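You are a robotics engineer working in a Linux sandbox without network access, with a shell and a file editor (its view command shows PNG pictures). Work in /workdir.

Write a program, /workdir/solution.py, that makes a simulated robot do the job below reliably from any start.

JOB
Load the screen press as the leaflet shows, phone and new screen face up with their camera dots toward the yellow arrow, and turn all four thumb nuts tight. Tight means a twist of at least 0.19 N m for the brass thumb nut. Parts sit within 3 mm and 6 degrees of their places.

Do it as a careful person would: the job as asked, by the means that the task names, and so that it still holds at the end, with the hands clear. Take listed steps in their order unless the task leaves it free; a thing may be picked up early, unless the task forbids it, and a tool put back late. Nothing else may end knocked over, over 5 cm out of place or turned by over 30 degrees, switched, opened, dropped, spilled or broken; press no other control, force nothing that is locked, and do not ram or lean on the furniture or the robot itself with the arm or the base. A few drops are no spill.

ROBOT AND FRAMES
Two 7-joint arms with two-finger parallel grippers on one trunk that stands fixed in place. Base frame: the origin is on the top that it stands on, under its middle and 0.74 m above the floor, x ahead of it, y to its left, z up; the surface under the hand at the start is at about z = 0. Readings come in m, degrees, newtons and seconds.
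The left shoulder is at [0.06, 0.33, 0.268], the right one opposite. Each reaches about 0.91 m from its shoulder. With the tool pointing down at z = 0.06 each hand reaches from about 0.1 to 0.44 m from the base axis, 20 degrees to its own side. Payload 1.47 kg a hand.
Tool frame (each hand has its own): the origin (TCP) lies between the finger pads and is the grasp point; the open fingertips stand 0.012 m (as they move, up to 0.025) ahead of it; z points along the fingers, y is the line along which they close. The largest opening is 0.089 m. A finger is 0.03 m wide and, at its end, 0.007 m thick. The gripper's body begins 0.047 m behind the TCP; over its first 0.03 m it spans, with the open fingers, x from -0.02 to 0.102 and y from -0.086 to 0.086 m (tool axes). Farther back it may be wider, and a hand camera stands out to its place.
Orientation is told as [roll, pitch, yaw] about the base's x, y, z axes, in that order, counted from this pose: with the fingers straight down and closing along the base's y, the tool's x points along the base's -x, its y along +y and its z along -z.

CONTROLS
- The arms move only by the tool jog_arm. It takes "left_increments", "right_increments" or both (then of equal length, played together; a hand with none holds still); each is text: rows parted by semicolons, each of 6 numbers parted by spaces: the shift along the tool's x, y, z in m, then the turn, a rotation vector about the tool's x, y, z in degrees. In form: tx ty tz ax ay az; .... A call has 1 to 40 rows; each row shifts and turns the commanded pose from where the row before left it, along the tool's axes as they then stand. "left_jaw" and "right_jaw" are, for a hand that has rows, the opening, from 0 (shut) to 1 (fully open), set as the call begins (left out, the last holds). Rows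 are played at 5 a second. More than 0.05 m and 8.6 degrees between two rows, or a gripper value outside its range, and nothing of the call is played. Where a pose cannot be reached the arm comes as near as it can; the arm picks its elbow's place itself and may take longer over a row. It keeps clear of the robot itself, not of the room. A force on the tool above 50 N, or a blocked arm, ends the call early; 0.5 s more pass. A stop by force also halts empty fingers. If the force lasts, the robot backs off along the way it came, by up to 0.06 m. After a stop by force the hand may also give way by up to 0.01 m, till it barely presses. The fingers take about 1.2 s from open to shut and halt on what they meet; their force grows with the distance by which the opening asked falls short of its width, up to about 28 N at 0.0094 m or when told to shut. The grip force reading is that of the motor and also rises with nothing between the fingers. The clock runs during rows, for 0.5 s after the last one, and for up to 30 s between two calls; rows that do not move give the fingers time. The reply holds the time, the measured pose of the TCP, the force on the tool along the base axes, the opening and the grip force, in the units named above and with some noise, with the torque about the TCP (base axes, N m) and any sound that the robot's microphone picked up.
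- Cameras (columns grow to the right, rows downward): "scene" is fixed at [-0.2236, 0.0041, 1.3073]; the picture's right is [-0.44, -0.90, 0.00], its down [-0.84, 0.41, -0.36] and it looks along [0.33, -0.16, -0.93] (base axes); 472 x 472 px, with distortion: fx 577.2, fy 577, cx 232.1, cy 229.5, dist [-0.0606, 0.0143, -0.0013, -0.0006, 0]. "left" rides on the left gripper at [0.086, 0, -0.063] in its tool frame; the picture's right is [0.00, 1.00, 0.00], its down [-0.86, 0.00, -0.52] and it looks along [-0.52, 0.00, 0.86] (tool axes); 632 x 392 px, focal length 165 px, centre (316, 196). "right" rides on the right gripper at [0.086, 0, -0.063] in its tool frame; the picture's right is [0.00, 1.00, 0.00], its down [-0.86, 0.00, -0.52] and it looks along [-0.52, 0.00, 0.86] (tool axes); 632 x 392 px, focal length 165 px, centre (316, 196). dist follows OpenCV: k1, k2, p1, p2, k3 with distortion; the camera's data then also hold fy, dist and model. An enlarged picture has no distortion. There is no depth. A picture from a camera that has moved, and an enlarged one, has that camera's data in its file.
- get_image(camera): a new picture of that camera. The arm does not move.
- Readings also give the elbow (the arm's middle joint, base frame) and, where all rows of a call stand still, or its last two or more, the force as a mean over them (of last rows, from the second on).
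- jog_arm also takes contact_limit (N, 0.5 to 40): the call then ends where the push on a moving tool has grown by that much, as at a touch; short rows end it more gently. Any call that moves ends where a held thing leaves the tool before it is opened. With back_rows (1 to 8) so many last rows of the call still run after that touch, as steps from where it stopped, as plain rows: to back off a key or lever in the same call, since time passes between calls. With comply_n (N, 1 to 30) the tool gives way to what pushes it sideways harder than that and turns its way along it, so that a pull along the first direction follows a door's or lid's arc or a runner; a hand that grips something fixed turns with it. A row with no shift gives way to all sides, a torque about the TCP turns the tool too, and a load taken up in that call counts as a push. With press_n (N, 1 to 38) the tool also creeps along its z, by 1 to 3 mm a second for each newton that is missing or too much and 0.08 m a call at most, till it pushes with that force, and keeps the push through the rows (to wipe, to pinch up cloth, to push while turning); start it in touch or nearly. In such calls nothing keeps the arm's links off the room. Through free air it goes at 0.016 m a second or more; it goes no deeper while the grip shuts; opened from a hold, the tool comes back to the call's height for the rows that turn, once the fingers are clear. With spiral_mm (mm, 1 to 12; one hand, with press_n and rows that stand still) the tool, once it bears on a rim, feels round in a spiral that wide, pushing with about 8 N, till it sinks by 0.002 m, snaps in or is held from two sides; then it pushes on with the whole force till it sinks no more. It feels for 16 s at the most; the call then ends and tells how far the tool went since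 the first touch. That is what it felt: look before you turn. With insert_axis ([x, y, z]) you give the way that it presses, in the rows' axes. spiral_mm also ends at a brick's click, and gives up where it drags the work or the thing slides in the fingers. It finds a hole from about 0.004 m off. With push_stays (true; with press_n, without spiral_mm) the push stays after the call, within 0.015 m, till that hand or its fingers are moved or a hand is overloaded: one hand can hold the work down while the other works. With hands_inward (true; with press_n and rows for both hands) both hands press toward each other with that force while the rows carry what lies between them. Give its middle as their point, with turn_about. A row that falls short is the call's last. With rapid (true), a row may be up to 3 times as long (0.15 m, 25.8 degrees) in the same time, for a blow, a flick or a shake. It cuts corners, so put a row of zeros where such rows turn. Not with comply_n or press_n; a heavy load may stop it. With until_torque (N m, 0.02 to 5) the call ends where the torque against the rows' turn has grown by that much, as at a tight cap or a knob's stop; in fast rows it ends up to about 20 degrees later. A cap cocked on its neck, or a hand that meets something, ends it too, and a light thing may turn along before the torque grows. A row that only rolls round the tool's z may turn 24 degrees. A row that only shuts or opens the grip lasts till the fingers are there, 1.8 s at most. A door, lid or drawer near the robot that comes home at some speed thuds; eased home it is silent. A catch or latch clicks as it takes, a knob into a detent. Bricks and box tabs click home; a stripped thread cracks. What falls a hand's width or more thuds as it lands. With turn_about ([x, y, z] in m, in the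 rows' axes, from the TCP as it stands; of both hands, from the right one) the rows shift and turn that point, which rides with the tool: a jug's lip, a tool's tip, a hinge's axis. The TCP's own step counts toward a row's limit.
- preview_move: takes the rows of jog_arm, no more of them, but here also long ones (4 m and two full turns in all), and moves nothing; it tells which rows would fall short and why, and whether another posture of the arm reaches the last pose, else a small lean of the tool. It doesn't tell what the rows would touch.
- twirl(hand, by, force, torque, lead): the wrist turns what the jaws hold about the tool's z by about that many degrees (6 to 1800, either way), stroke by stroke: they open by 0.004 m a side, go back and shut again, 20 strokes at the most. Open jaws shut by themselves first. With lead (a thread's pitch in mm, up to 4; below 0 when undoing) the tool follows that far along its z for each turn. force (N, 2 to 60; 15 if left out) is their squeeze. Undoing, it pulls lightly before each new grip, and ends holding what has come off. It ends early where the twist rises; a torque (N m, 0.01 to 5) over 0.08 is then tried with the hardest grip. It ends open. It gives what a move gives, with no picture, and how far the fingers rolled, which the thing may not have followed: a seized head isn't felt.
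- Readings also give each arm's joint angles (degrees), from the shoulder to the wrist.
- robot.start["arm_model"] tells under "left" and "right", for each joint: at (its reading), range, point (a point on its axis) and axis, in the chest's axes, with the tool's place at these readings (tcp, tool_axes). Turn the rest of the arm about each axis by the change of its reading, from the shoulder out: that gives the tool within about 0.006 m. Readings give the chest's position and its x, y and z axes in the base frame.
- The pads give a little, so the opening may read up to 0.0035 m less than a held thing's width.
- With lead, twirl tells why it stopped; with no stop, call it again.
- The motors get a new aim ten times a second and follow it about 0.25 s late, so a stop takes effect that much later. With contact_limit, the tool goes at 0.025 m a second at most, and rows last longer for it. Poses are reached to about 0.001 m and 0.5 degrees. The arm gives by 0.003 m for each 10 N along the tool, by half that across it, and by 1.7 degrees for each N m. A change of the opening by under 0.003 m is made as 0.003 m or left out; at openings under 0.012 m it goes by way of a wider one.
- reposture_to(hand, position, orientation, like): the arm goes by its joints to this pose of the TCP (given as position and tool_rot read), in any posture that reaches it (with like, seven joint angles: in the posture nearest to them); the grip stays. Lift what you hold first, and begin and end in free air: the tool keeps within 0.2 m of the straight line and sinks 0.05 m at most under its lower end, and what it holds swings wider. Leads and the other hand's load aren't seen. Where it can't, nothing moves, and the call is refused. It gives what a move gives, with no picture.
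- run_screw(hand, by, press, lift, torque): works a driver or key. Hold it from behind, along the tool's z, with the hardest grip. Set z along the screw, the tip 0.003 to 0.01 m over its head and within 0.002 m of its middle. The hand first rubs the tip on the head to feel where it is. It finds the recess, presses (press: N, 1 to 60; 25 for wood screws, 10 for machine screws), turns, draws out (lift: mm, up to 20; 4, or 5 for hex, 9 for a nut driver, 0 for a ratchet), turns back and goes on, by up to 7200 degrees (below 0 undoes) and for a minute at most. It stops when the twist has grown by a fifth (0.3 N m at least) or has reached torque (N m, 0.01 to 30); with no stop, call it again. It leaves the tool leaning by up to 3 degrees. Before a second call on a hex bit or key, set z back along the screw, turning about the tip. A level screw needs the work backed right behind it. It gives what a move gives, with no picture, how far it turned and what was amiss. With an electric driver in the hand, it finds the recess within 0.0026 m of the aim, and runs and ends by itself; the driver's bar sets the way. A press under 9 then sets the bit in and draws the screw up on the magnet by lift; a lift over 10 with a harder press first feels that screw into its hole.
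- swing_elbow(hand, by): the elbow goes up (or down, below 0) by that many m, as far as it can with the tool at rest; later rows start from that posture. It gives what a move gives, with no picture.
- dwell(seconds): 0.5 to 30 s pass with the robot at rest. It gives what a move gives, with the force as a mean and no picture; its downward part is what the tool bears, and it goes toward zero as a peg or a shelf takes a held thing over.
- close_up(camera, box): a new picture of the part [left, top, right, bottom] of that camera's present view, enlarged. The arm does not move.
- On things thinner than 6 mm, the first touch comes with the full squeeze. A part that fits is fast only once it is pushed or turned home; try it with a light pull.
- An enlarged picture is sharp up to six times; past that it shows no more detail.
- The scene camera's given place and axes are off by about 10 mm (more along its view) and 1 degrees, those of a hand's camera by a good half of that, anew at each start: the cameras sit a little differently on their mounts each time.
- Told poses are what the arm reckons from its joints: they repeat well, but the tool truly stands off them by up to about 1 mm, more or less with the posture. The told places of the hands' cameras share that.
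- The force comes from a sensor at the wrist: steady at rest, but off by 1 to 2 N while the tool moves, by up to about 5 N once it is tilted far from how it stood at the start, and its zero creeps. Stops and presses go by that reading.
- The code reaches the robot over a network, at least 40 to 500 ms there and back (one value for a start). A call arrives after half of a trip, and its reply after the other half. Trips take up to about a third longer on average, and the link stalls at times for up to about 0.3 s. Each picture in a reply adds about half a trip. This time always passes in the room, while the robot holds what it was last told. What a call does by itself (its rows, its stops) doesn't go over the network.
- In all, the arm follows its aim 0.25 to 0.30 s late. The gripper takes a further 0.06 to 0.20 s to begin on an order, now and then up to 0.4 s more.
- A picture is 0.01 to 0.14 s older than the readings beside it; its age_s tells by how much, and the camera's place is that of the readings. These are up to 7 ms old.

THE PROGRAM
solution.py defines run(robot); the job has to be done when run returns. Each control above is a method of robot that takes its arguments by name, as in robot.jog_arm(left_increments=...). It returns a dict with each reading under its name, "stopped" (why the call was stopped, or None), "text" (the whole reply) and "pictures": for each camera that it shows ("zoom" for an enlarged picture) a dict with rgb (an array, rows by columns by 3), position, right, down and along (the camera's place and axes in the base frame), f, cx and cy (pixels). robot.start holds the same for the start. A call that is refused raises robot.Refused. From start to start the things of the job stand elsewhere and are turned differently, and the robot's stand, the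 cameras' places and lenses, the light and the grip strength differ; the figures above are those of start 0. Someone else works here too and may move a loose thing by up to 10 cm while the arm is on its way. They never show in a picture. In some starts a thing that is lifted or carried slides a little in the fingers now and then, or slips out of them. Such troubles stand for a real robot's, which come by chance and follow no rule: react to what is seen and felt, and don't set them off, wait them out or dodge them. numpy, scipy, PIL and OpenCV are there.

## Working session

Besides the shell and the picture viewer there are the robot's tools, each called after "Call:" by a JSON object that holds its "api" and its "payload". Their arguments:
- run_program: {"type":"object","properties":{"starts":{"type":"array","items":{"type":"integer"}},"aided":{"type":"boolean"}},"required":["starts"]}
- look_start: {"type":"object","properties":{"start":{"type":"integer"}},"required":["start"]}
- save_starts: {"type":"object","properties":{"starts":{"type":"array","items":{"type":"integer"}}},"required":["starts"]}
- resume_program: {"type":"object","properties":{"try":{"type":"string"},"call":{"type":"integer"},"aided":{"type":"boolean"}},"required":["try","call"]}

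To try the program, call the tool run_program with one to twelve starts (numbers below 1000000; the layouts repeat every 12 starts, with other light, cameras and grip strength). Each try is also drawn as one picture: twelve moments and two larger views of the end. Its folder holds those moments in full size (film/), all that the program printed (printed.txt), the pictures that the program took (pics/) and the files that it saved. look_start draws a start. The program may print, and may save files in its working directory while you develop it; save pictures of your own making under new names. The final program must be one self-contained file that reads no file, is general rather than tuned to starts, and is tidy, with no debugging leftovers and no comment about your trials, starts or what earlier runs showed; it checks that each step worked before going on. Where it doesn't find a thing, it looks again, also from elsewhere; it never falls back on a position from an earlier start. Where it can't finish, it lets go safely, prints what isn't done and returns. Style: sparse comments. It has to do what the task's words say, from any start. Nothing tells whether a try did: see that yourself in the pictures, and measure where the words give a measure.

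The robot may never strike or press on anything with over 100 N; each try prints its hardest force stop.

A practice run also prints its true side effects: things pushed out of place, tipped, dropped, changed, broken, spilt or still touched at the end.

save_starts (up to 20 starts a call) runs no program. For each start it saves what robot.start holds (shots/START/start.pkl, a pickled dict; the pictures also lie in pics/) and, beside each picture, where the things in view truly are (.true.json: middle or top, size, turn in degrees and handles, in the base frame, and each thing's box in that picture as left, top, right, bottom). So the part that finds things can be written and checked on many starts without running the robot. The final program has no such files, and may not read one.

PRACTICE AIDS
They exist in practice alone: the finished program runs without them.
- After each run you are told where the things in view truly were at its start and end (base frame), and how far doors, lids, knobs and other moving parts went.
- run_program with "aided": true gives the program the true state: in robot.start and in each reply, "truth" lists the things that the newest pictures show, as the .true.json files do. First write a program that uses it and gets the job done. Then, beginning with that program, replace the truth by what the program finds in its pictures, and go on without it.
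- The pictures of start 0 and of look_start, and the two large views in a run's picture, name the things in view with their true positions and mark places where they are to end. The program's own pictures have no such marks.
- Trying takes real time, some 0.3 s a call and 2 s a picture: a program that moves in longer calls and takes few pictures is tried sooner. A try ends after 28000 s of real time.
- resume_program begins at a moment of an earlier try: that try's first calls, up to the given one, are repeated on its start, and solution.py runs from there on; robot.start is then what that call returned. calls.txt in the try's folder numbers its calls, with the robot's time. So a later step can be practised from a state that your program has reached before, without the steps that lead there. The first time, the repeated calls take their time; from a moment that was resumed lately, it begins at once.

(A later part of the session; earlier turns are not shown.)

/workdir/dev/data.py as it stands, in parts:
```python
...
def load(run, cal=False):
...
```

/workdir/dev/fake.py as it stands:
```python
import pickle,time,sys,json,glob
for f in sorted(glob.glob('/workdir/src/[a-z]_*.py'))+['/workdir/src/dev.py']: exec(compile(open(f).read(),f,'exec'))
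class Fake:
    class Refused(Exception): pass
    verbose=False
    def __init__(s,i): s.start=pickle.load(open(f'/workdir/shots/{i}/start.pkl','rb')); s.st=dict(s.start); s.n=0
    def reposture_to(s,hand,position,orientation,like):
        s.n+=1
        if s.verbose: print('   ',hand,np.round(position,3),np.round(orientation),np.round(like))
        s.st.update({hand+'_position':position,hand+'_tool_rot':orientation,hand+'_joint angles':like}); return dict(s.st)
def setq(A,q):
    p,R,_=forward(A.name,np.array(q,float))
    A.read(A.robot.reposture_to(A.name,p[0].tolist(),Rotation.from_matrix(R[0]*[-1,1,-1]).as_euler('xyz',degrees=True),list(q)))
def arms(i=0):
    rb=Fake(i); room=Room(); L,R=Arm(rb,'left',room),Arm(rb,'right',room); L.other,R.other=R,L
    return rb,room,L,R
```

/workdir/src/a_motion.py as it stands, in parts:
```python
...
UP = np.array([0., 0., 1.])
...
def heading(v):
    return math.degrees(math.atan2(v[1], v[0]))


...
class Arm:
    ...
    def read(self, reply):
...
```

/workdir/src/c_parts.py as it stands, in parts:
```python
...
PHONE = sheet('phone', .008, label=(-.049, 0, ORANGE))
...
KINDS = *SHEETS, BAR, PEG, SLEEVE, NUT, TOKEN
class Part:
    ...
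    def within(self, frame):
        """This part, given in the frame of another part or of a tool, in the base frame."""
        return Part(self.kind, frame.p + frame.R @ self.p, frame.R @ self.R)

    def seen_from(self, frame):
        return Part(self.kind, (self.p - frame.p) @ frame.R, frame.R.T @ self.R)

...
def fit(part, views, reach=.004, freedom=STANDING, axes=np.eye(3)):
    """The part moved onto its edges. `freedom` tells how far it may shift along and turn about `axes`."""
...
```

```bash
cd /workdir && cat > dev/trace.py <<'E'
exec(open('dev/data.py').read())
V,E=load(sys.argv[1],True)
a,b=int(sys.argv[2]),int(sys.argv[3]); names=sys.argv[4].split(',')
for v in V:
    if a<=v.call<=b:
        print(v.n,v.call,v.tag,v.arm,v.tool.p.round(4),round(heading(v.tool.R[:,0])), end=' | ')
        for t in v.truth or []:
            if any(n in t['name'] for n in names): print(t['name'].split()[-1],np.round(t['centre'],4),np.round(t['foot_top_z'],4),round(t['yaw'],1),end='; ')
        print()
print([t for t in V[40].truth][:1])
E
python dev/trace.py 032_start48 300 445 phone; python dev/trace.py 032_start48 300 460 peg | cut -c1-330; sed -n 318,372p runs/032_start48/calls.txt | cut -c1-150
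```

```text
60 300 check bed mat left [ 0.2315 -0.1724  0.1246] 0 | body [0.169 0.041 0.017] [0.013 0.021] -97.0; 
61 304 hover phone left [0.1686 0.0398 0.1243] -6 | body [0.169 0.041 0.017] [0.013 0.021] -97.0; 
62 307 hover phone left [0.1693 0.0401 0.1242] -86 | body [0.169 0.041 0.017] [0.013 0.021] -97.0; 
63 311 near phone left [0.1689 0.0401 0.055 ] -7 | body [0.169 0.041 0.017] [0.013 0.021] -97.0; 
64 322 gripped phone left [0.1691 0.0399 0.0347] -7 | body [0.169 0.04  0.017] [0.013 0.021] -97.0; 
65 326 carried phone left [ 0.2331 -0.1723  0.1249] 0 | body [ 0.233 -0.172  0.102] [0.097 0.107] -90.0; 
66 327 mark left [ 0.233  -0.1722  0.1251] 0 | body [ 0.233 -0.172  0.102] [0.097 0.107] -90.0; 
67 338 carried phone left [ 0.2263 -0.171   0.1245] -1 | body [ 0.227 -0.171  0.102] [0.093 0.11 ] -91.0; 
68 339 mark left [ 0.2263 -0.171   0.1246] -1 | body [ 0.227 -0.171  0.102] [0.093 0.11 ] -91.0; 
69 351 carried phone left [ 0.2272 -0.1721  0.1246] -1 | body [ 0.228 -0.172  0.102] [0.093 0.11 ] -91.0; 
70 352 mark left [ 0.2272 -0.172   0.1246] -1 | body [ 0.228 -0.172  0.102] [0.093 0.11 ] -91.0; 
71 366 carried phone left [ 0.2317 -0.1729  0.1243] -1 | body [ 0.231 -0.173  0.102] [0.096 0.108] -91.0; 
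72 369 again left [ 0.2321 -0.1717  0.1652] 0 | body [ 0.231 -0.172  0.143] [0.138 0.147] -90.0; 
73 377 search right [ 0.275  -0.1325  0.1799] -137 | body [ 0.235 -0.173  0.023] [0.019 0.027] 94.0; 
74 380 search right [ 0.2554 -0.2264  0.18  ] 113 | body [ 0.235 -0.173  0.023] [0.019 0.027] 94.0; 
75 383 search right [ 0.18   -0.1438  0.18  ] -27 | body [ 0.235 -0.173  0.023] [0.019 0.027] 94.0; 
76 386 hover phone right [ 0.2362 -0.172   0.1241] 4 | body [ 0.235 -0.173  0.023] [0.019 0.027] 94.0; 
77 389 hover phone right [ 0.2369 -0.1733  0.1239] -76 | body [ 0.235 -0.173  0.023] [0.019 0.027] 94.0; 
78 393 near phone right [ 0.2372 -0.1723  0.0616] 5 | body [ 0.235 -0.173  0.023] [0.019 0.027] 94.0; 
79 400 gripped phone right [ 0.2372 -0.1721  0.0403] 5 | body [ 0.235 -0.173  0.023] [0.019 0.027] 94.0; 
80 405 search right [ 0.2817 -0.1342  0.1798] -138 | body [ 0.235 -0.175  0.023] [0.019 0.027] 94.0; 
81 408 search right [ 0.2583 -0.2283  0.1807] 112 | body [ 0.235 -0.175  0.023] [0.019 0.027] 94.0; 
82 411 search right [ 0.1857 -0.1431  0.1801] -28 | body [ 0.235 -0.175  0.023] [0.019 0.027] 94.0; 
83 415 hover phone right [ 0.2365 -0.1735  0.1244] 4 | body [ 0.235 -0.175  0.023] [0.019 0.027] 94.0; 
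84 418 hover phone right [ 0.2365 -0.1752  0.125 ] -76 | body [ 0.235 -0.175  0.023] [0.019 0.027] 94.0; 
85 422 near phone right [ 0.2364 -0.1735  0.0602] 4 | body [ 0.235 -0.175  0.023] [0.019 0.027] 94.0; 
86 429 gripped phone right [ 0.2373 -0.1731  0.0404] 5 | body [ 0.235 -0.174  0.023] [0.019 0.027] 95.0; 
87 433 carried phone right [ 0.2326 -0.1718  0.1248] -180 | body [ 0.234 -0.172  0.107] [0.102 0.111] -90.0; 
88 434 mark right [ 0.2326 -0.1719  0.1248] -180 | body [ 0.234 -0.172  0.107] [0.102 0.111] -90.0; 
89 445 check phone right [ 0.2324 -0.1715  0.1244] -180 | body [ 0.234 -0.171  0.023] [0.019 0.027] -90.0; 
[{'name': 'blue bed mat', 'centre': [0.158, -0.048, 0.015], 'size': [0.058, 0.124, 0.003], 'yaw': -97.0, 'tilt': 0, 'foot_top_z': [0.013, 0.016]}]
60 300 check bed mat left [ 0.2315 -0.1724  0.1246] 0 | peg [ 0.298 -0.154  0.022] [0.006 0.037] 139.0; peg [ 0.258 -0.139  0.022] [0.006 0.037] 46.0; peg [ 0.206 -0.206  0.022] [0.006 0.037] 113.0; peg [ 0.165 -0.19   0.022] [0.006 0.037] -146.0; 
61 304 hover phone left [0.1686 0.0398 0.1243] -6 | peg [ 0.298 -0.154  0.022] [0.006 0.037] 139.0; peg [ 0.258 -0.139  0.022] [0.006 0.037] 46.0; peg [ 0.206 -0.206  0.022] [0.006 0.037] 113.0; peg [ 0.165 -0.19   0.022] [0.006 0.037] -146.0; 
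62 307 hover phone left [0.1693 0.0401 0.1242] -86 | peg [ 0.298 -0.154  0.022] [0.006 0.037] 139.0; peg [ 0.258 -0.139  0.022] [0.006 0.037] 46.0; peg [ 0.206 -0.206  0.022] [0.006 0.037] 113.0; peg [ 0.165 -0.19   0.022] [0.006 0.037] -146.0; 
63 311 near phone left [0.1689 0.0401 0.055 ] -7 | peg [ 0.298 -0.154  0.022] [0.006 0.037] 139.0; peg [ 0.258 -0.139  0.022] [0.006 0.037] 46.0; peg [ 0.206 -0.206  0.022] [0.006 0.037] 113.0; peg [ 0.165 -0.19   0.022] [0.006 0.037] -146.0; 
64 322 gripped phone left [0.1691 0.0399 0.0347] -7 | peg [ 0.298 -0.154  0.022] [0.006 0.037] 139.0; peg [ 0.258 -0.139  0.022] [0.006 0.037] 46.0; peg [ 0.206 -0.206  0.022] [0.006 0.037] 113.0; peg [ 0.165 -0.19   0.022] [0.006 0.037] -146.0; 
65 326 carried phone left [ 0.2331 -0.1723  0.1249] 0 | peg [ 0.298 -0.154  0.022] [0.006 0.037] 139.0; peg [ 0.258 -0.139  0.022] [0.006 0.037] 46.0; peg [ 0.206 -0.206  0.022] [0.006 0.037] 113.0; peg [ 0.165 -0.19   0.022] [0.006 0.037] -146.0; 
66 327 mark left [ 0.233  -0.1722  0.1251] 0 | peg [ 0.298 -0.154  0.022] [0.006 0.037] 139.0; peg [ 0.258 -0.139  0.022] [0.006 0.037] 46.0; peg [ 0.206 -0.206  0.022] [0.006 0.037] 113.0; peg [ 0.165 -0.19   0.022] [0.006 0.037] -146.0; 
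67 338 carried phone left [ 0.2263 -0.171   0.1245] -1 | peg [ 0.298 -0.154  0.022] [0.006 0.037] 139.0; peg [ 0.258 -0.139  0.022] [0.006 0.037] 46.0; peg [ 0.206 -0.206  0.022] [0.006 0.037] 113.0; peg [ 0.165 -0.19   0.022] [0.006 0.037] -146.0; 
68 339 mark left [ 0.2263 -0.171   0.1246] -1 | peg [ 0.298 -0.154  0.022] [0.006 0.037] 139.0; peg [ 0.258 -0.139  0.022] [0.006 0.037] 46.0; peg [ 0.206 -0.206  0.022] [0.006 0.037] 113.0; peg [ 0.165 -0.19   0.022] [0.006 0.037] -146.0; 
69 351 carried phone left [ 0.2272 -0.1721  0.1246] -1 | peg [ 0.298 -0.154  0.022] [0.006 0.037] 139.0; peg [ 0.258 -0.139  0.022] [0.006 0.037] 45.0; peg [ 0.206 -0.206  0.022] [0.006 0.037] 113.0; peg [ 0.165 -0.19   0.022] [0.006 0.037] -146.0; 
70 352 mark left [ 0.2272 -0.172   0.1246] -1 | peg [ 0.298 -0.154  0.022] [0.006 0.037] 139.0; peg [ 0.258 -0.139  0.022] [0.006 0.037] 45.0; peg [ 0.206 -0.206  0.022] [0.006 0.037] 113.0; peg [ 0.165 -0.19   0.022] [0.006 0.037] -146.0; 
71 366 carried phone left [ 0.2317 -0.1729  0.1243] -1 | peg [ 0.298 -0.154  0.022] [0.006 0.037] 139.0; peg [ 0.258 -0.139  0.022] [0.006 0.037] 45.0; peg [ 0.206 -0.206  0.022] [0.006 0.037] 113.0; peg [ 0.165 -0.19   0.022] [0.006 0.037] -146.0; 
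72 369 again left [ 0.2321 -0.1717  0.1652] 0 | peg [ 0.298 -0.154  0.022] [0.006 0.037] 139.0; peg [ 0.258 -0.139  0.022] [0.006 0.037] 45.0; peg [ 0.206 -0.206  0.022] [0.006 0.037] 113.0; peg [ 0.165 -0.19   0.022] [0.006 0.037] -146.0; 
73 377 search right [ 0.275  -0.1325  0.1799] -137 | peg [ 0.3   -0.154  0.022] [0.006 0.038] 137.0; peg [ 0.258 -0.139  0.022] [0.006 0.037] 46.0; peg [ 0.213 -0.244  0.004] [-0.001  0.009] -101.0; peg [ 0.165 -0.19   0.022] [0.006 0.037] -146.0; 
74 380 search right [ 0.2554 -0.2264  0.18  ] 113 | peg [ 0.3   -0.154  0.022] [0.006 0.038] 137.0; peg [ 0.258 -0.139  0.022] [0.006 0.037] 46.0; peg [ 0.213 -0.244  0.004] [-0.001  0.009] -101.0; peg [ 0.165 -0.19   0.022] [0.006 0.037] -146.0; 
75 383 search right [ 0.18   -0.1438  0.18  ] -27 | peg [ 0.3   -0.154  0.022] [0.006 0.038] 137.0; peg [ 0.258 -0.139  0.022] [0.006 0.037] 46.0; peg [ 0.213 -0.244  0.004] [-0.001  0.009] -101.0; peg [ 0.165 -0.19   0.022] [0.006 0.037] -146.0; 
76 386 hover phone right [ 0.2362 -0.172   0.1241] 4 | peg [ 0.3   -0.154  0.022] [0.006 0.038] 137.0; peg [ 0.258 -0.139  0.022] [0.006 0.037] 46.0; peg [ 0.213 -0.244  0.004] [-0.001  0.009] -101.0; peg [ 0.165 -0.19   0.022] [0.006 0.037] -146.0; 
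77 389 hover phone right [ 0.2369 -0.1733  0.1239] -76 | peg [ 0.3   -0.154  0.022] [0.006 0.038] 137.0; peg [ 0.258 -0.139  0.022] [0.006 0.037] 46.0; peg [ 0.213 -0.244  0.004] [-0.001  0.009] -101.0; peg [ 0.165 -0.19   0.022] [0.006 0.037] -146.0; 
78 393 near phone right [ 0.2372 -0.1723  0.0616] 5 | peg [ 0.3   -0.154  0.022] [0.006 0.038] 137.0; peg [ 0.258 -0.139  0.022] [0.006 0.037] 46.0; peg [ 0.213 -0.244  0.004] [-0.001  0.009] -101.0; peg [ 0.165 -0.19   0.022] [0.006 0.037] -146.0; 
79 400 gripped phone right [ 0.2372 -0.1721  0.0403] 5 | peg [ 0.3   -0.154  0.022] [0.006 0.038] 137.0; peg [ 0.258 -0.139  0.022] [0.006 0.037] 46.0; peg [ 0.213 -0.244  0.004] [-0.001  0.009] -101.0; peg [ 0.165 -0.19   0.022] [0.006 0.037] -146.0; 
80 405 search right [ 0.2817 -0.1342  0.1798] -138 | peg [ 0.3   -0.154  0.022] [0.006 0.038] 137.0; peg [ 0.258 -0.139  0.022] [0.006 0.037] 46.0; peg [ 0.213 -0.244  0.004] [-0.001  0.009] -101.0; peg [ 0.165 -0.19   0.022] [0.006 0.037] -146.0; 
81 408 search right [ 0.2583 -0.2283  0.1807] 112 | peg [ 0.3   -0.154  0.022] [0.006 0.038] 137.0; peg [ 0.258 -0.139  0.022] [0.006 0.037] 46.0; peg [ 0.213 -0.244  0.004] [-0.001  0.009] -101.0; peg [ 0.165 -0.19   0.022] [0.006 0.037] -146.0; 
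82 411 search right [ 0.1857 -0.1431  0.1801] -28 | peg [ 0.3   -0.154  0.022] [0.006 0.038] 137.0; peg [ 0.258 -0.139  0.022] [0.006 0.037] 46.0; peg [ 0.213 -0.244  0.004] [-0.001  0.009] -101.0; peg [ 0.165 -0.19   0.022] [0.006 0.037] -146.0; 
83 415 hover phone right [ 0.2365 -0.1735  0.1244] 4 | peg [ 0.3   -0.154  0.022] [0.006 0.038] 137.0; peg [ 0.258 -0.139  0.022] [0.006 0.037] 46.0; peg [ 0.213 -0.244  0.004] [-0.001  0.009] -101.0; peg [ 0.165 -0.19   0.022] [0.006 0.037] -146.0; 
84 418 hover phone right [ 0.2365 -0.1752  0.125 ] -76 | peg [ 0.3   -0.154  0.022] [0.006 0.038] 137.0; peg [ 0.258 -0.139  0.022] [0.006 0.037] 46.0; peg [ 0.213 -0.244  0.004] [-0.001  0.009] -101.0; peg [ 0.165 -0.19   0.022] [0.006 0.037] -146.0; 
85 422 near phone right [ 0.2364 -0.1735  0.0602] 4 | peg [ 0.3   -0.154  0.022] [0.006 0.038] 137.0; peg [ 0.258 -0.139  0.022] [0.006 0.037] 46.0; peg [ 0.213 -0.244  0.004] [-0.001  0.009] -101.0; peg [ 0.165 -0.19   0.022] [0.006 0.037] -146.0; 
86 429 gripped phone right [ 0.2373 -0.1731  0.0404] 5 | peg [ 0.3   -0.154  0.022] [0.006 0.038] 137.0; peg [ 0.258 -0.139  0.022] [0.006 0.037] 46.0; peg [ 0.213 -0.244  0.004] [-0.001  0.009] -101.0; peg [ 0.165 -0.19   0.022] [0.006 0.037] -146.0; 
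87 433 carried phone right [ 0.2326 -0.1718  0.1248] -180 | peg [ 0.298 -0.154  0.022] [0.006 0.037] 137.0; peg [ 0.258 -0.139  0.022] [0.006 0.037] 46.0; peg [ 0.213 -0.244  0.004] [-0.001  0.009] -101.0; peg [ 0.165 -0.19   0.022] [0.006 0.037] -146.0; 
88 434 mark right [ 0.2326 -0.1719  0.1248] -180 | peg [ 0.298 -0.154  0.022] [0.006 0.037] 137.0; peg [ 0.258 -0.139  0.022] [0.006 0.037] 46.0; peg [ 0.213 -0.244  0.004] [-0.001  0.009] -101.0; peg [ 0.165 -0.19   0.022] [0.006 0.037] -146.0; 
89 445 check phone right [ 0.2324 -0.1715  0.1244] -180 | peg [ 0.3   -0.154  0.022] [0.006 0.038] 135.0; peg [ 0.258 -0.138  0.022] [0.006 0.037] 46.0; peg [ 0.213 -0.244  0.004] [-0.001  0.009] -101.0; peg [ 0.165 -0.19   0.022] [0.006 0.037] -146.0; 
90 449 hover new screen right [ 0.2063 -0.2861  0.1235] 2 | peg [ 0.3   -0.154  0.022] [0.006 0.038] 135.0; peg [ 0.258 -0.138  0.022] [0.006 0.037] 46.0; peg [ 0.213 -0.244  0.004] [-0.001  0.009] -101.0; peg [ 0.165 -0.19   0.022] [0.006 0.037] -146.0; 
91 452 hover new screen right [ 0.2066 -0.2875  0.1242] -78 | peg [ 0.3   -0.154  0.022] [0.006 0.038] 135.0; peg [ 0.258 -0.138  0.022] [0.006 0.037] 46.0; peg [ 0.213 -0.244  0.004] [-0.001  0.009] -101.0; peg [ 0.165 -0.19   0.022] [0.006 0.037] -146.0; 
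92 456 near new screen right [ 0.2071 -0.287   0.05  ] 2 | peg [ 0.3   -0.154  0.022] [0.006 0.038] 135.0; peg [ 0.258 -0.138  0.022] [0.006 0.037] 46.0; peg [ 0.213 -0.244  0.004] [-0.001  0.009] -101.0; peg [ 0.165 -0.19   0.022] [0.006 0.037] -146.0; 
[{'name': 'blue bed mat', 'centre': [0.158, -0.048, 0.015], 'size': [0.058, 0.124, 0.003], 'yaw': -97.0, 'tilt': 0, 'foot_top_z': [0.013, 0.016]}]
318 419.6 s jog_arm
319 419.8 s close_up
320 421.7 s jog_arm
321 421.8 s preview_move
322 424.2 s jog_arm
323 424.4 s close_up
324 424.6 s close_up
325 424.8 s preview_move
326 425.8 s jog_arm
327 427.0 s jog_arm
328 428.3 s jog_arm
329 429.5 s jog_arm
330 431.3 s jog_arm
331 432.6 s jog_arm
332 434.2 s jog_arm
333 434.3 s preview_move
334 435.3 s jog_arm
335 435.4 s close_up
336 435.6 s close_up
337 437.0 s jog_arm
338 438.2 s jog_arm
339 439.4 s jog_arm
340 440.6 s jog_arm
341 441.8 s jog_arm
342 443.1 s jog_arm
343 444.8 s jog_arm
344 446.0 s jog_arm
345 447.6 s jog_arm
346 447.7 s preview_move
347 448.7 s jog_arm
348 448.9 s close_up
349 449.1 s close_up
350 449.3 s preview_move
351 450.3 s jog_arm
352 451.5 s jog_arm
353 452.7 s jog_arm
354 453.9 s jog_arm
355 455.1 s jog_arm
356 456.4 s jog_arm
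357 457.6 s jog_arm
358 459.0 s jog_arm
359 460.3 s jog_arm
360 461.9 s jog_arm
361 462.0 s preview_move
362 463.0 s jog_arm
363 463.2 s close_up
364 463.4 s preview_move
365 464.6 s jog_arm
366 464.8 s close_up
367 464.9 s preview_move
368 471.3 s jog_arm
369 472.5 s jog_arm
370 472.6 s preview_move
371 477.9 s jog_arm
372 478.0 s preview_move
```

```bash
cd /workdir && grep -E 'twirl|TROUBLE|SLID|LOST|STOP|^thumb|SOUND|aside|touched' runs/032_start49/printed.txt | cut -c1-200; cat > dev/t24.py <<'E'
exec(open('dev/data.py').read())
K={k.name:k for k in KINDS}
for run in sys.argv[1:]:
  V,E=load(run,True)
  first=None
  for v in V:
    if v.held is None: continue
    kind=K[v.held[0]]
    if v.tag.startswith('gripped'): base=Part(kind,v.held[1],v.held[2]); first=None
    guess=base.within(v.tool)
    fr=(.004,.0008,.004,0,.04,.01*(not kind.round))
    seen=max((fit(Part(kind,guess.p-dz*UP,guess.R),[v],reach,fr,v.tool.R) for reach,dz in ((.003,0),(.003,.003),(.003,.006),(.009,0))),key=lambda p:p.match)
    h=seen.seen_from(v.tool)
    T=[t for t in v.truth or [] if t['name'].endswith(kind.name.split()[-1]) or kind is PHONE and 'phone' in t['name']]
    t=min(T,key=lambda t:np.linalg.norm(t['centre']-guess.p),default=None)
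    tp=(np.array(t['centre'])-v.tool.p)@v.tool.R if t else np.zeros(3)
    if first is None: first=h,tp; continue
    print(v.n,kind.name.ljust(15),((h.p-first[0].p)*1e3).round(1),Rotation.from_matrix(h.R@first[0].R.T).as_rotvec(degrees=True).round(1),round(seen.match,2),'true',((tp-first[1])*1e3).round(1), t and t.get('tilt'))
E
python dev/t24.py 032_start48 032_start49
```

```text
thumb nut [ 0.251 -0.572  0.006] 0.86 call 681
   twirl 60 [-0.4  0.5 -3. ] [ 85. -15. -35. 159. 163. -35. -24.] ['fingers rolled: 1050.0', 'strokes: 7'] 993.4
   twirl 60 [-0.8  0.6 -3.5] [ 81. -14. -34. 159. 166. -35. -29.] ['fingers rolled: 1050.0', 'strokes: 7'] 1067.0
   twirl 60 [-1.1  0.2 -0.1] [ 99. -22. -46. 161. 154. -38. -82.] ['fingers rolled: 118.0', 'strokes: 3', 'stopped: the twist at the wrist rose to the torque asked for'] 1088.7
thumb nut [ 0.414 -0.493  0.006] 0.82 call 750
   twirl -80 [-0.9 -0.3 -2.4] [127.  -7. -95. 144. 167. -36. 124.] ['fingers rolled: 1080.0', 'strokes: 7'] 1222.9
   twirl -80 [-0.9  0.4 -2.5] [125.  -8. -94. 144. 166. -36. 125.] ['fingers rolled: 1080.0', 'strokes: 7'] 1297.6
   twirl -80 [-1.4 -0.1 -0.6] [128. -48. -80. 152. 121. -58.  31.] ['fingers rolled: 20.0', 'strokes: 2', 'stopped: the twist at the wrist rose to the torque asked for'] 1318.0
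thumb nut [ 0.316 -0.484  0.012] 0.82 call 817
   twirl -40 [-0.8  0.6 -0.2] [155.  -4. -94. 144. 173. -35. 157.] ['fingers rolled: 592.0', 'strokes: 8'] 1435.1
   twirl -40 [-1.4  0.5 -1.7] [154.  -7. -90. 145. 167. -35. 116.] ['fingers rolled: 1080.0', 'strokes: 7'] 1510.0
   twirl -40 [-1.5  0.7 -1.5] [157. -22. -85. 146. 146. -41.  98.] ['fingers rolled: 551.0', 'strokes: 5', 'stopped: the twist at the wrist rose to the torque asked for'] 1559.2
thumb nut [ 0.401 -0.366  0.006] 0.86 call 884
   twirl -60 [-0.5  0.1 -3.3] [ 165.  -23. -110.  134.  147.  -43.  141.] ['fingers rolled: 1080.0', 'strokes: 7'] 1707.9
   twirl -60 [-0.7  0.2 -3.8] [ 164.  -23. -108.  135.  147.  -42.  140.] ['fingers rolled: 1080.0', 'strokes: 7'] 1781.9
   twirl -60 [-0.9  1.   0.4] [156. -59. -86. 140. 114. -69.  -4.] ['fingers rolled: 53.0', 'strokes: 2', 'stopped: the twist at the wrist rose to the torque asked for'] 1806.4
   twirl 60 [-0.8  1.  -1.2] [ 132.  -55.  -65.  167.  122.  -61. -121.] ['fingers rolled: 175.0', 'strokes: 4', 'stopped: the twist at the wrist rose to the torque asked for'] 1847.1
   twirl -80 [-0.8  0.5 -0.4] [126.  -9. -94. 144. 166. -36. -10.] ['fingers rolled: 42.0', 'strokes: 2', 'stopped: the twist at the wrist rose to the torque asked for'] 1889.0
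   twirl -40 [-0.   0.1 -0.6] [156. -18. -86. 146. 151. -40. -40.] ['fingers rolled: 1.0', 'strokes: 2', 'stopped: the twist at the wrist rose to the torque asked for'] 1915.0
   twirl -60 [-0.6 -0.1 -0.3] [ 161.  -26. -104.  135.  143.  -45.  -29.] ['fingers rolled: 1.0', 'strokes: 2', 'stopped: the twist at the wrist rose to the torque asked for'] 1958.5
29 red peg         [ 2.4  0.4 -3.9] [0.  2.7 0. ] 0.71 true [-0.2  0.6 -0.2] 1
37 red peg         [ 0.4 -0.2 -0.5] [ 0.   0.4 -0. ] 0.71 true [-0.4  0.4  0.7] 0
44 red peg         [ 0.9  0.1 -1.1] [ 0.  -1.1  0. ] 0.66 true [-0.8  0.2  0.8] 0
51 red peg         [-5.7  0.5  5.5] [-0.   4.5  0. ] 0.71 true [ 0.5 -0.7  0.6] 0
58 bed mat         [-1.  -0.   2.2] [ 0.  -1.2 -0.5] 0.75 true [0.1 0.2 0.1] 1
65 phone           [-0.4 -0.1  6. ] [0.  0.  0.1] 0.91 true [-0.1 -0.3  5.2] 1
67 phone           [-0.5 -0.1  6. ] [ 0.  -0.5  0.1] 0.89 true [-0.8  0.1  4.8] 4
69 phone           [-0.5 -0.1  6. ] [ 0.  -0.5  0.1] 0.84 true [-0.8  0.   4.8] 4
71 phone           [-0.5 -0.1  6. ] [-0.  -0.6  0. ] 0.88 true [0.  0.3 4.6] 2
87 phone           [-0.2 -0.   0.1] [-0.  -0.   0.1] 0.83 true [ 1.  -0.8  0.4] 0
94 new screen      [-0.5 -0.  -0.6] [-0.  -1.8 -0.1] 0.86 true [ 0.6  0.5 -0.2] 0
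101 cushion pad     [0.6 0.4 0.7] [ 0.  -0.4 -0.1] 0.77 true [0.  0.3 0. ] 1
108 pressure plate  [-0.  0.  0.] [-0.  -0.1 -0.2] 0.86 true [ 0.1 -0.6 -0.1] 0
115 white sleeve    [-0.3  0.1  0.3] [-0.   0.2 -0. ] 0.8 true [-1.3 -0.4  0.9] 1
122 white sleeve    [-0.  -0.1  0.1] [-0.   0.2  0. ] 0.86 true [-1.6 -1.   0. ] 0
130 white sleeve    [-0.5  0.   0.4] [ 0.  -0.1  0. ] 0.78 true [0.4 0.1 0.5] 0
137 white sleeve    [-0.8  0.   0.7] [-0.  -0.1 -0. ] 0.78 true [-0.5 -0.5  1. ] 1
152 cross bar       [-0.6 -0.3  2.5] [-0.  -0.6  0.1] 0.74 true [ 0.  -0.3 -0.3] 6
159 cross bar       [-0.1 -0.8  3.6] [0.  2.7 0.8] 0.78 true [ 0.3  0.6 -0.1] 0
169 thumb nut       [-1.3 -0.1  1.1] [-0.  -1.4 -0. ] 0.87 true [0. 0. 0.] None
180 thumb nut       [-1.5 -0.2  1.3] [-0.  -1.3  0. ] 0.85 true [0. 0. 0.] None
189 thumb nut       [-0.9 -0.1  0.7] [ 0.  -0.9  0. ] 0.9 true [0. 0. 0.] None
200 thumb nut       [-1.  -0.2  1. ] [-0.   0.7 -0. ] 0.91 true [0. 0. 0.] None
222 job token       [-2.4 -0.6  2.1] [ 0.  -0.5 -0. ] 0.78 true [-0.2 -1.   0.9] 0
29 red peg         [-0.8  0.1  0.6] [-0.  -0.6  0. ] 0.66 true [-0.7 -1.   0.3] 0
36 red peg         [-0.2  0.1  0. ] [-0.  -0.3 -0. ] 0.56 true [-1.1  0.6  0.3] 1
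43 red peg         [  9.5  -0.2 -12.5] [0.  0.6 0. ] 0.6 true [ 0.8 -0.5  0.6] 1
50 red peg         [-4.8 -1.1  6.2] [ 0.  -0.2 -0. ] 0.58 true [0.3 0.1 0.8] 0
57 bed mat         [-1.1  0.2  2.1] [ 0.  -1.6 -0.1] 0.72 true [-0.4 -0.1  0.7] 0
64 phone           [-0.4 -0.   0.8] [-0.  -0.2  0.1] 0.91 true [-0.6 -0.1 -0. ] 0
71 new screen      [-0.4 -0.1 -0.3] [-0.  -1.6  0.3] 0.85 true [-0.4  1.   0.3] 1
78 cushion pad     [-0.4 -0.1  2. ] [-0.  -1.3 -0.1] 0.74 true [ 0.7 -0.9  0.4] 1
85 pressure plate  [0.7 0.  0.2] [-0.  -0.7  0. ] 0.84 true [-0.5 -0.6 -0.4] 1
92 white sleeve    [-0.3  0.1  0.3] [ 0.  0. -0.] 0.84 true [-0.1 -1.1 -1.5] 0
99 white sleeve    [-0.5  0.1  0.5] [-0. -0. -0.] 0.82 true [-0.5 -1.   1.2] 0
109 white sleeve    [-0.7 -0.   0.7] [0.  0.1 0. ] 0.69 true [ 0.3 -1.1  0.5] 0
116 white sleeve    [-0.4  0.   0.4] [-0.  -0.2  0. ] 0.77 true [ 0.2 -0.8  0.3] 1
124 cross bar       [0.2 0.3 0.5] [-0.  -0.3  0. ] 0.75 true [-0.2 -0.4  0.1] 0
131 cross bar       [-0.5  0.6  2.1] [-0.  -1.9 -0.1] 0.77 true [-0.2 -0.2 -0.2] 0
138 thumb nut       [-1.2  0.1  1. ] [ 0.  -1.2 -0. ] 0.86 true [0. 0. 0.] None
149 thumb nut       [-1.  -0.   0.7] [ 0.  -1.9 -0. ] 0.89 true [0. 0. 0.] None
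161 thumb nut       [-1.9  0.1  1.6] [ 0.  -1.4 -0. ] 0.82 true [0. 0. 0.] None
172 thumb nut       [-1.9  0.1  1.9] [ 0.   0.8 -0. ] 0.82 true [0. 0. 0.] None
204 job token       [-1.9  0.6  2.1] [-0.  -1.2 -0. ] 0.69 true [0.4 0.2 0.7] 0
```

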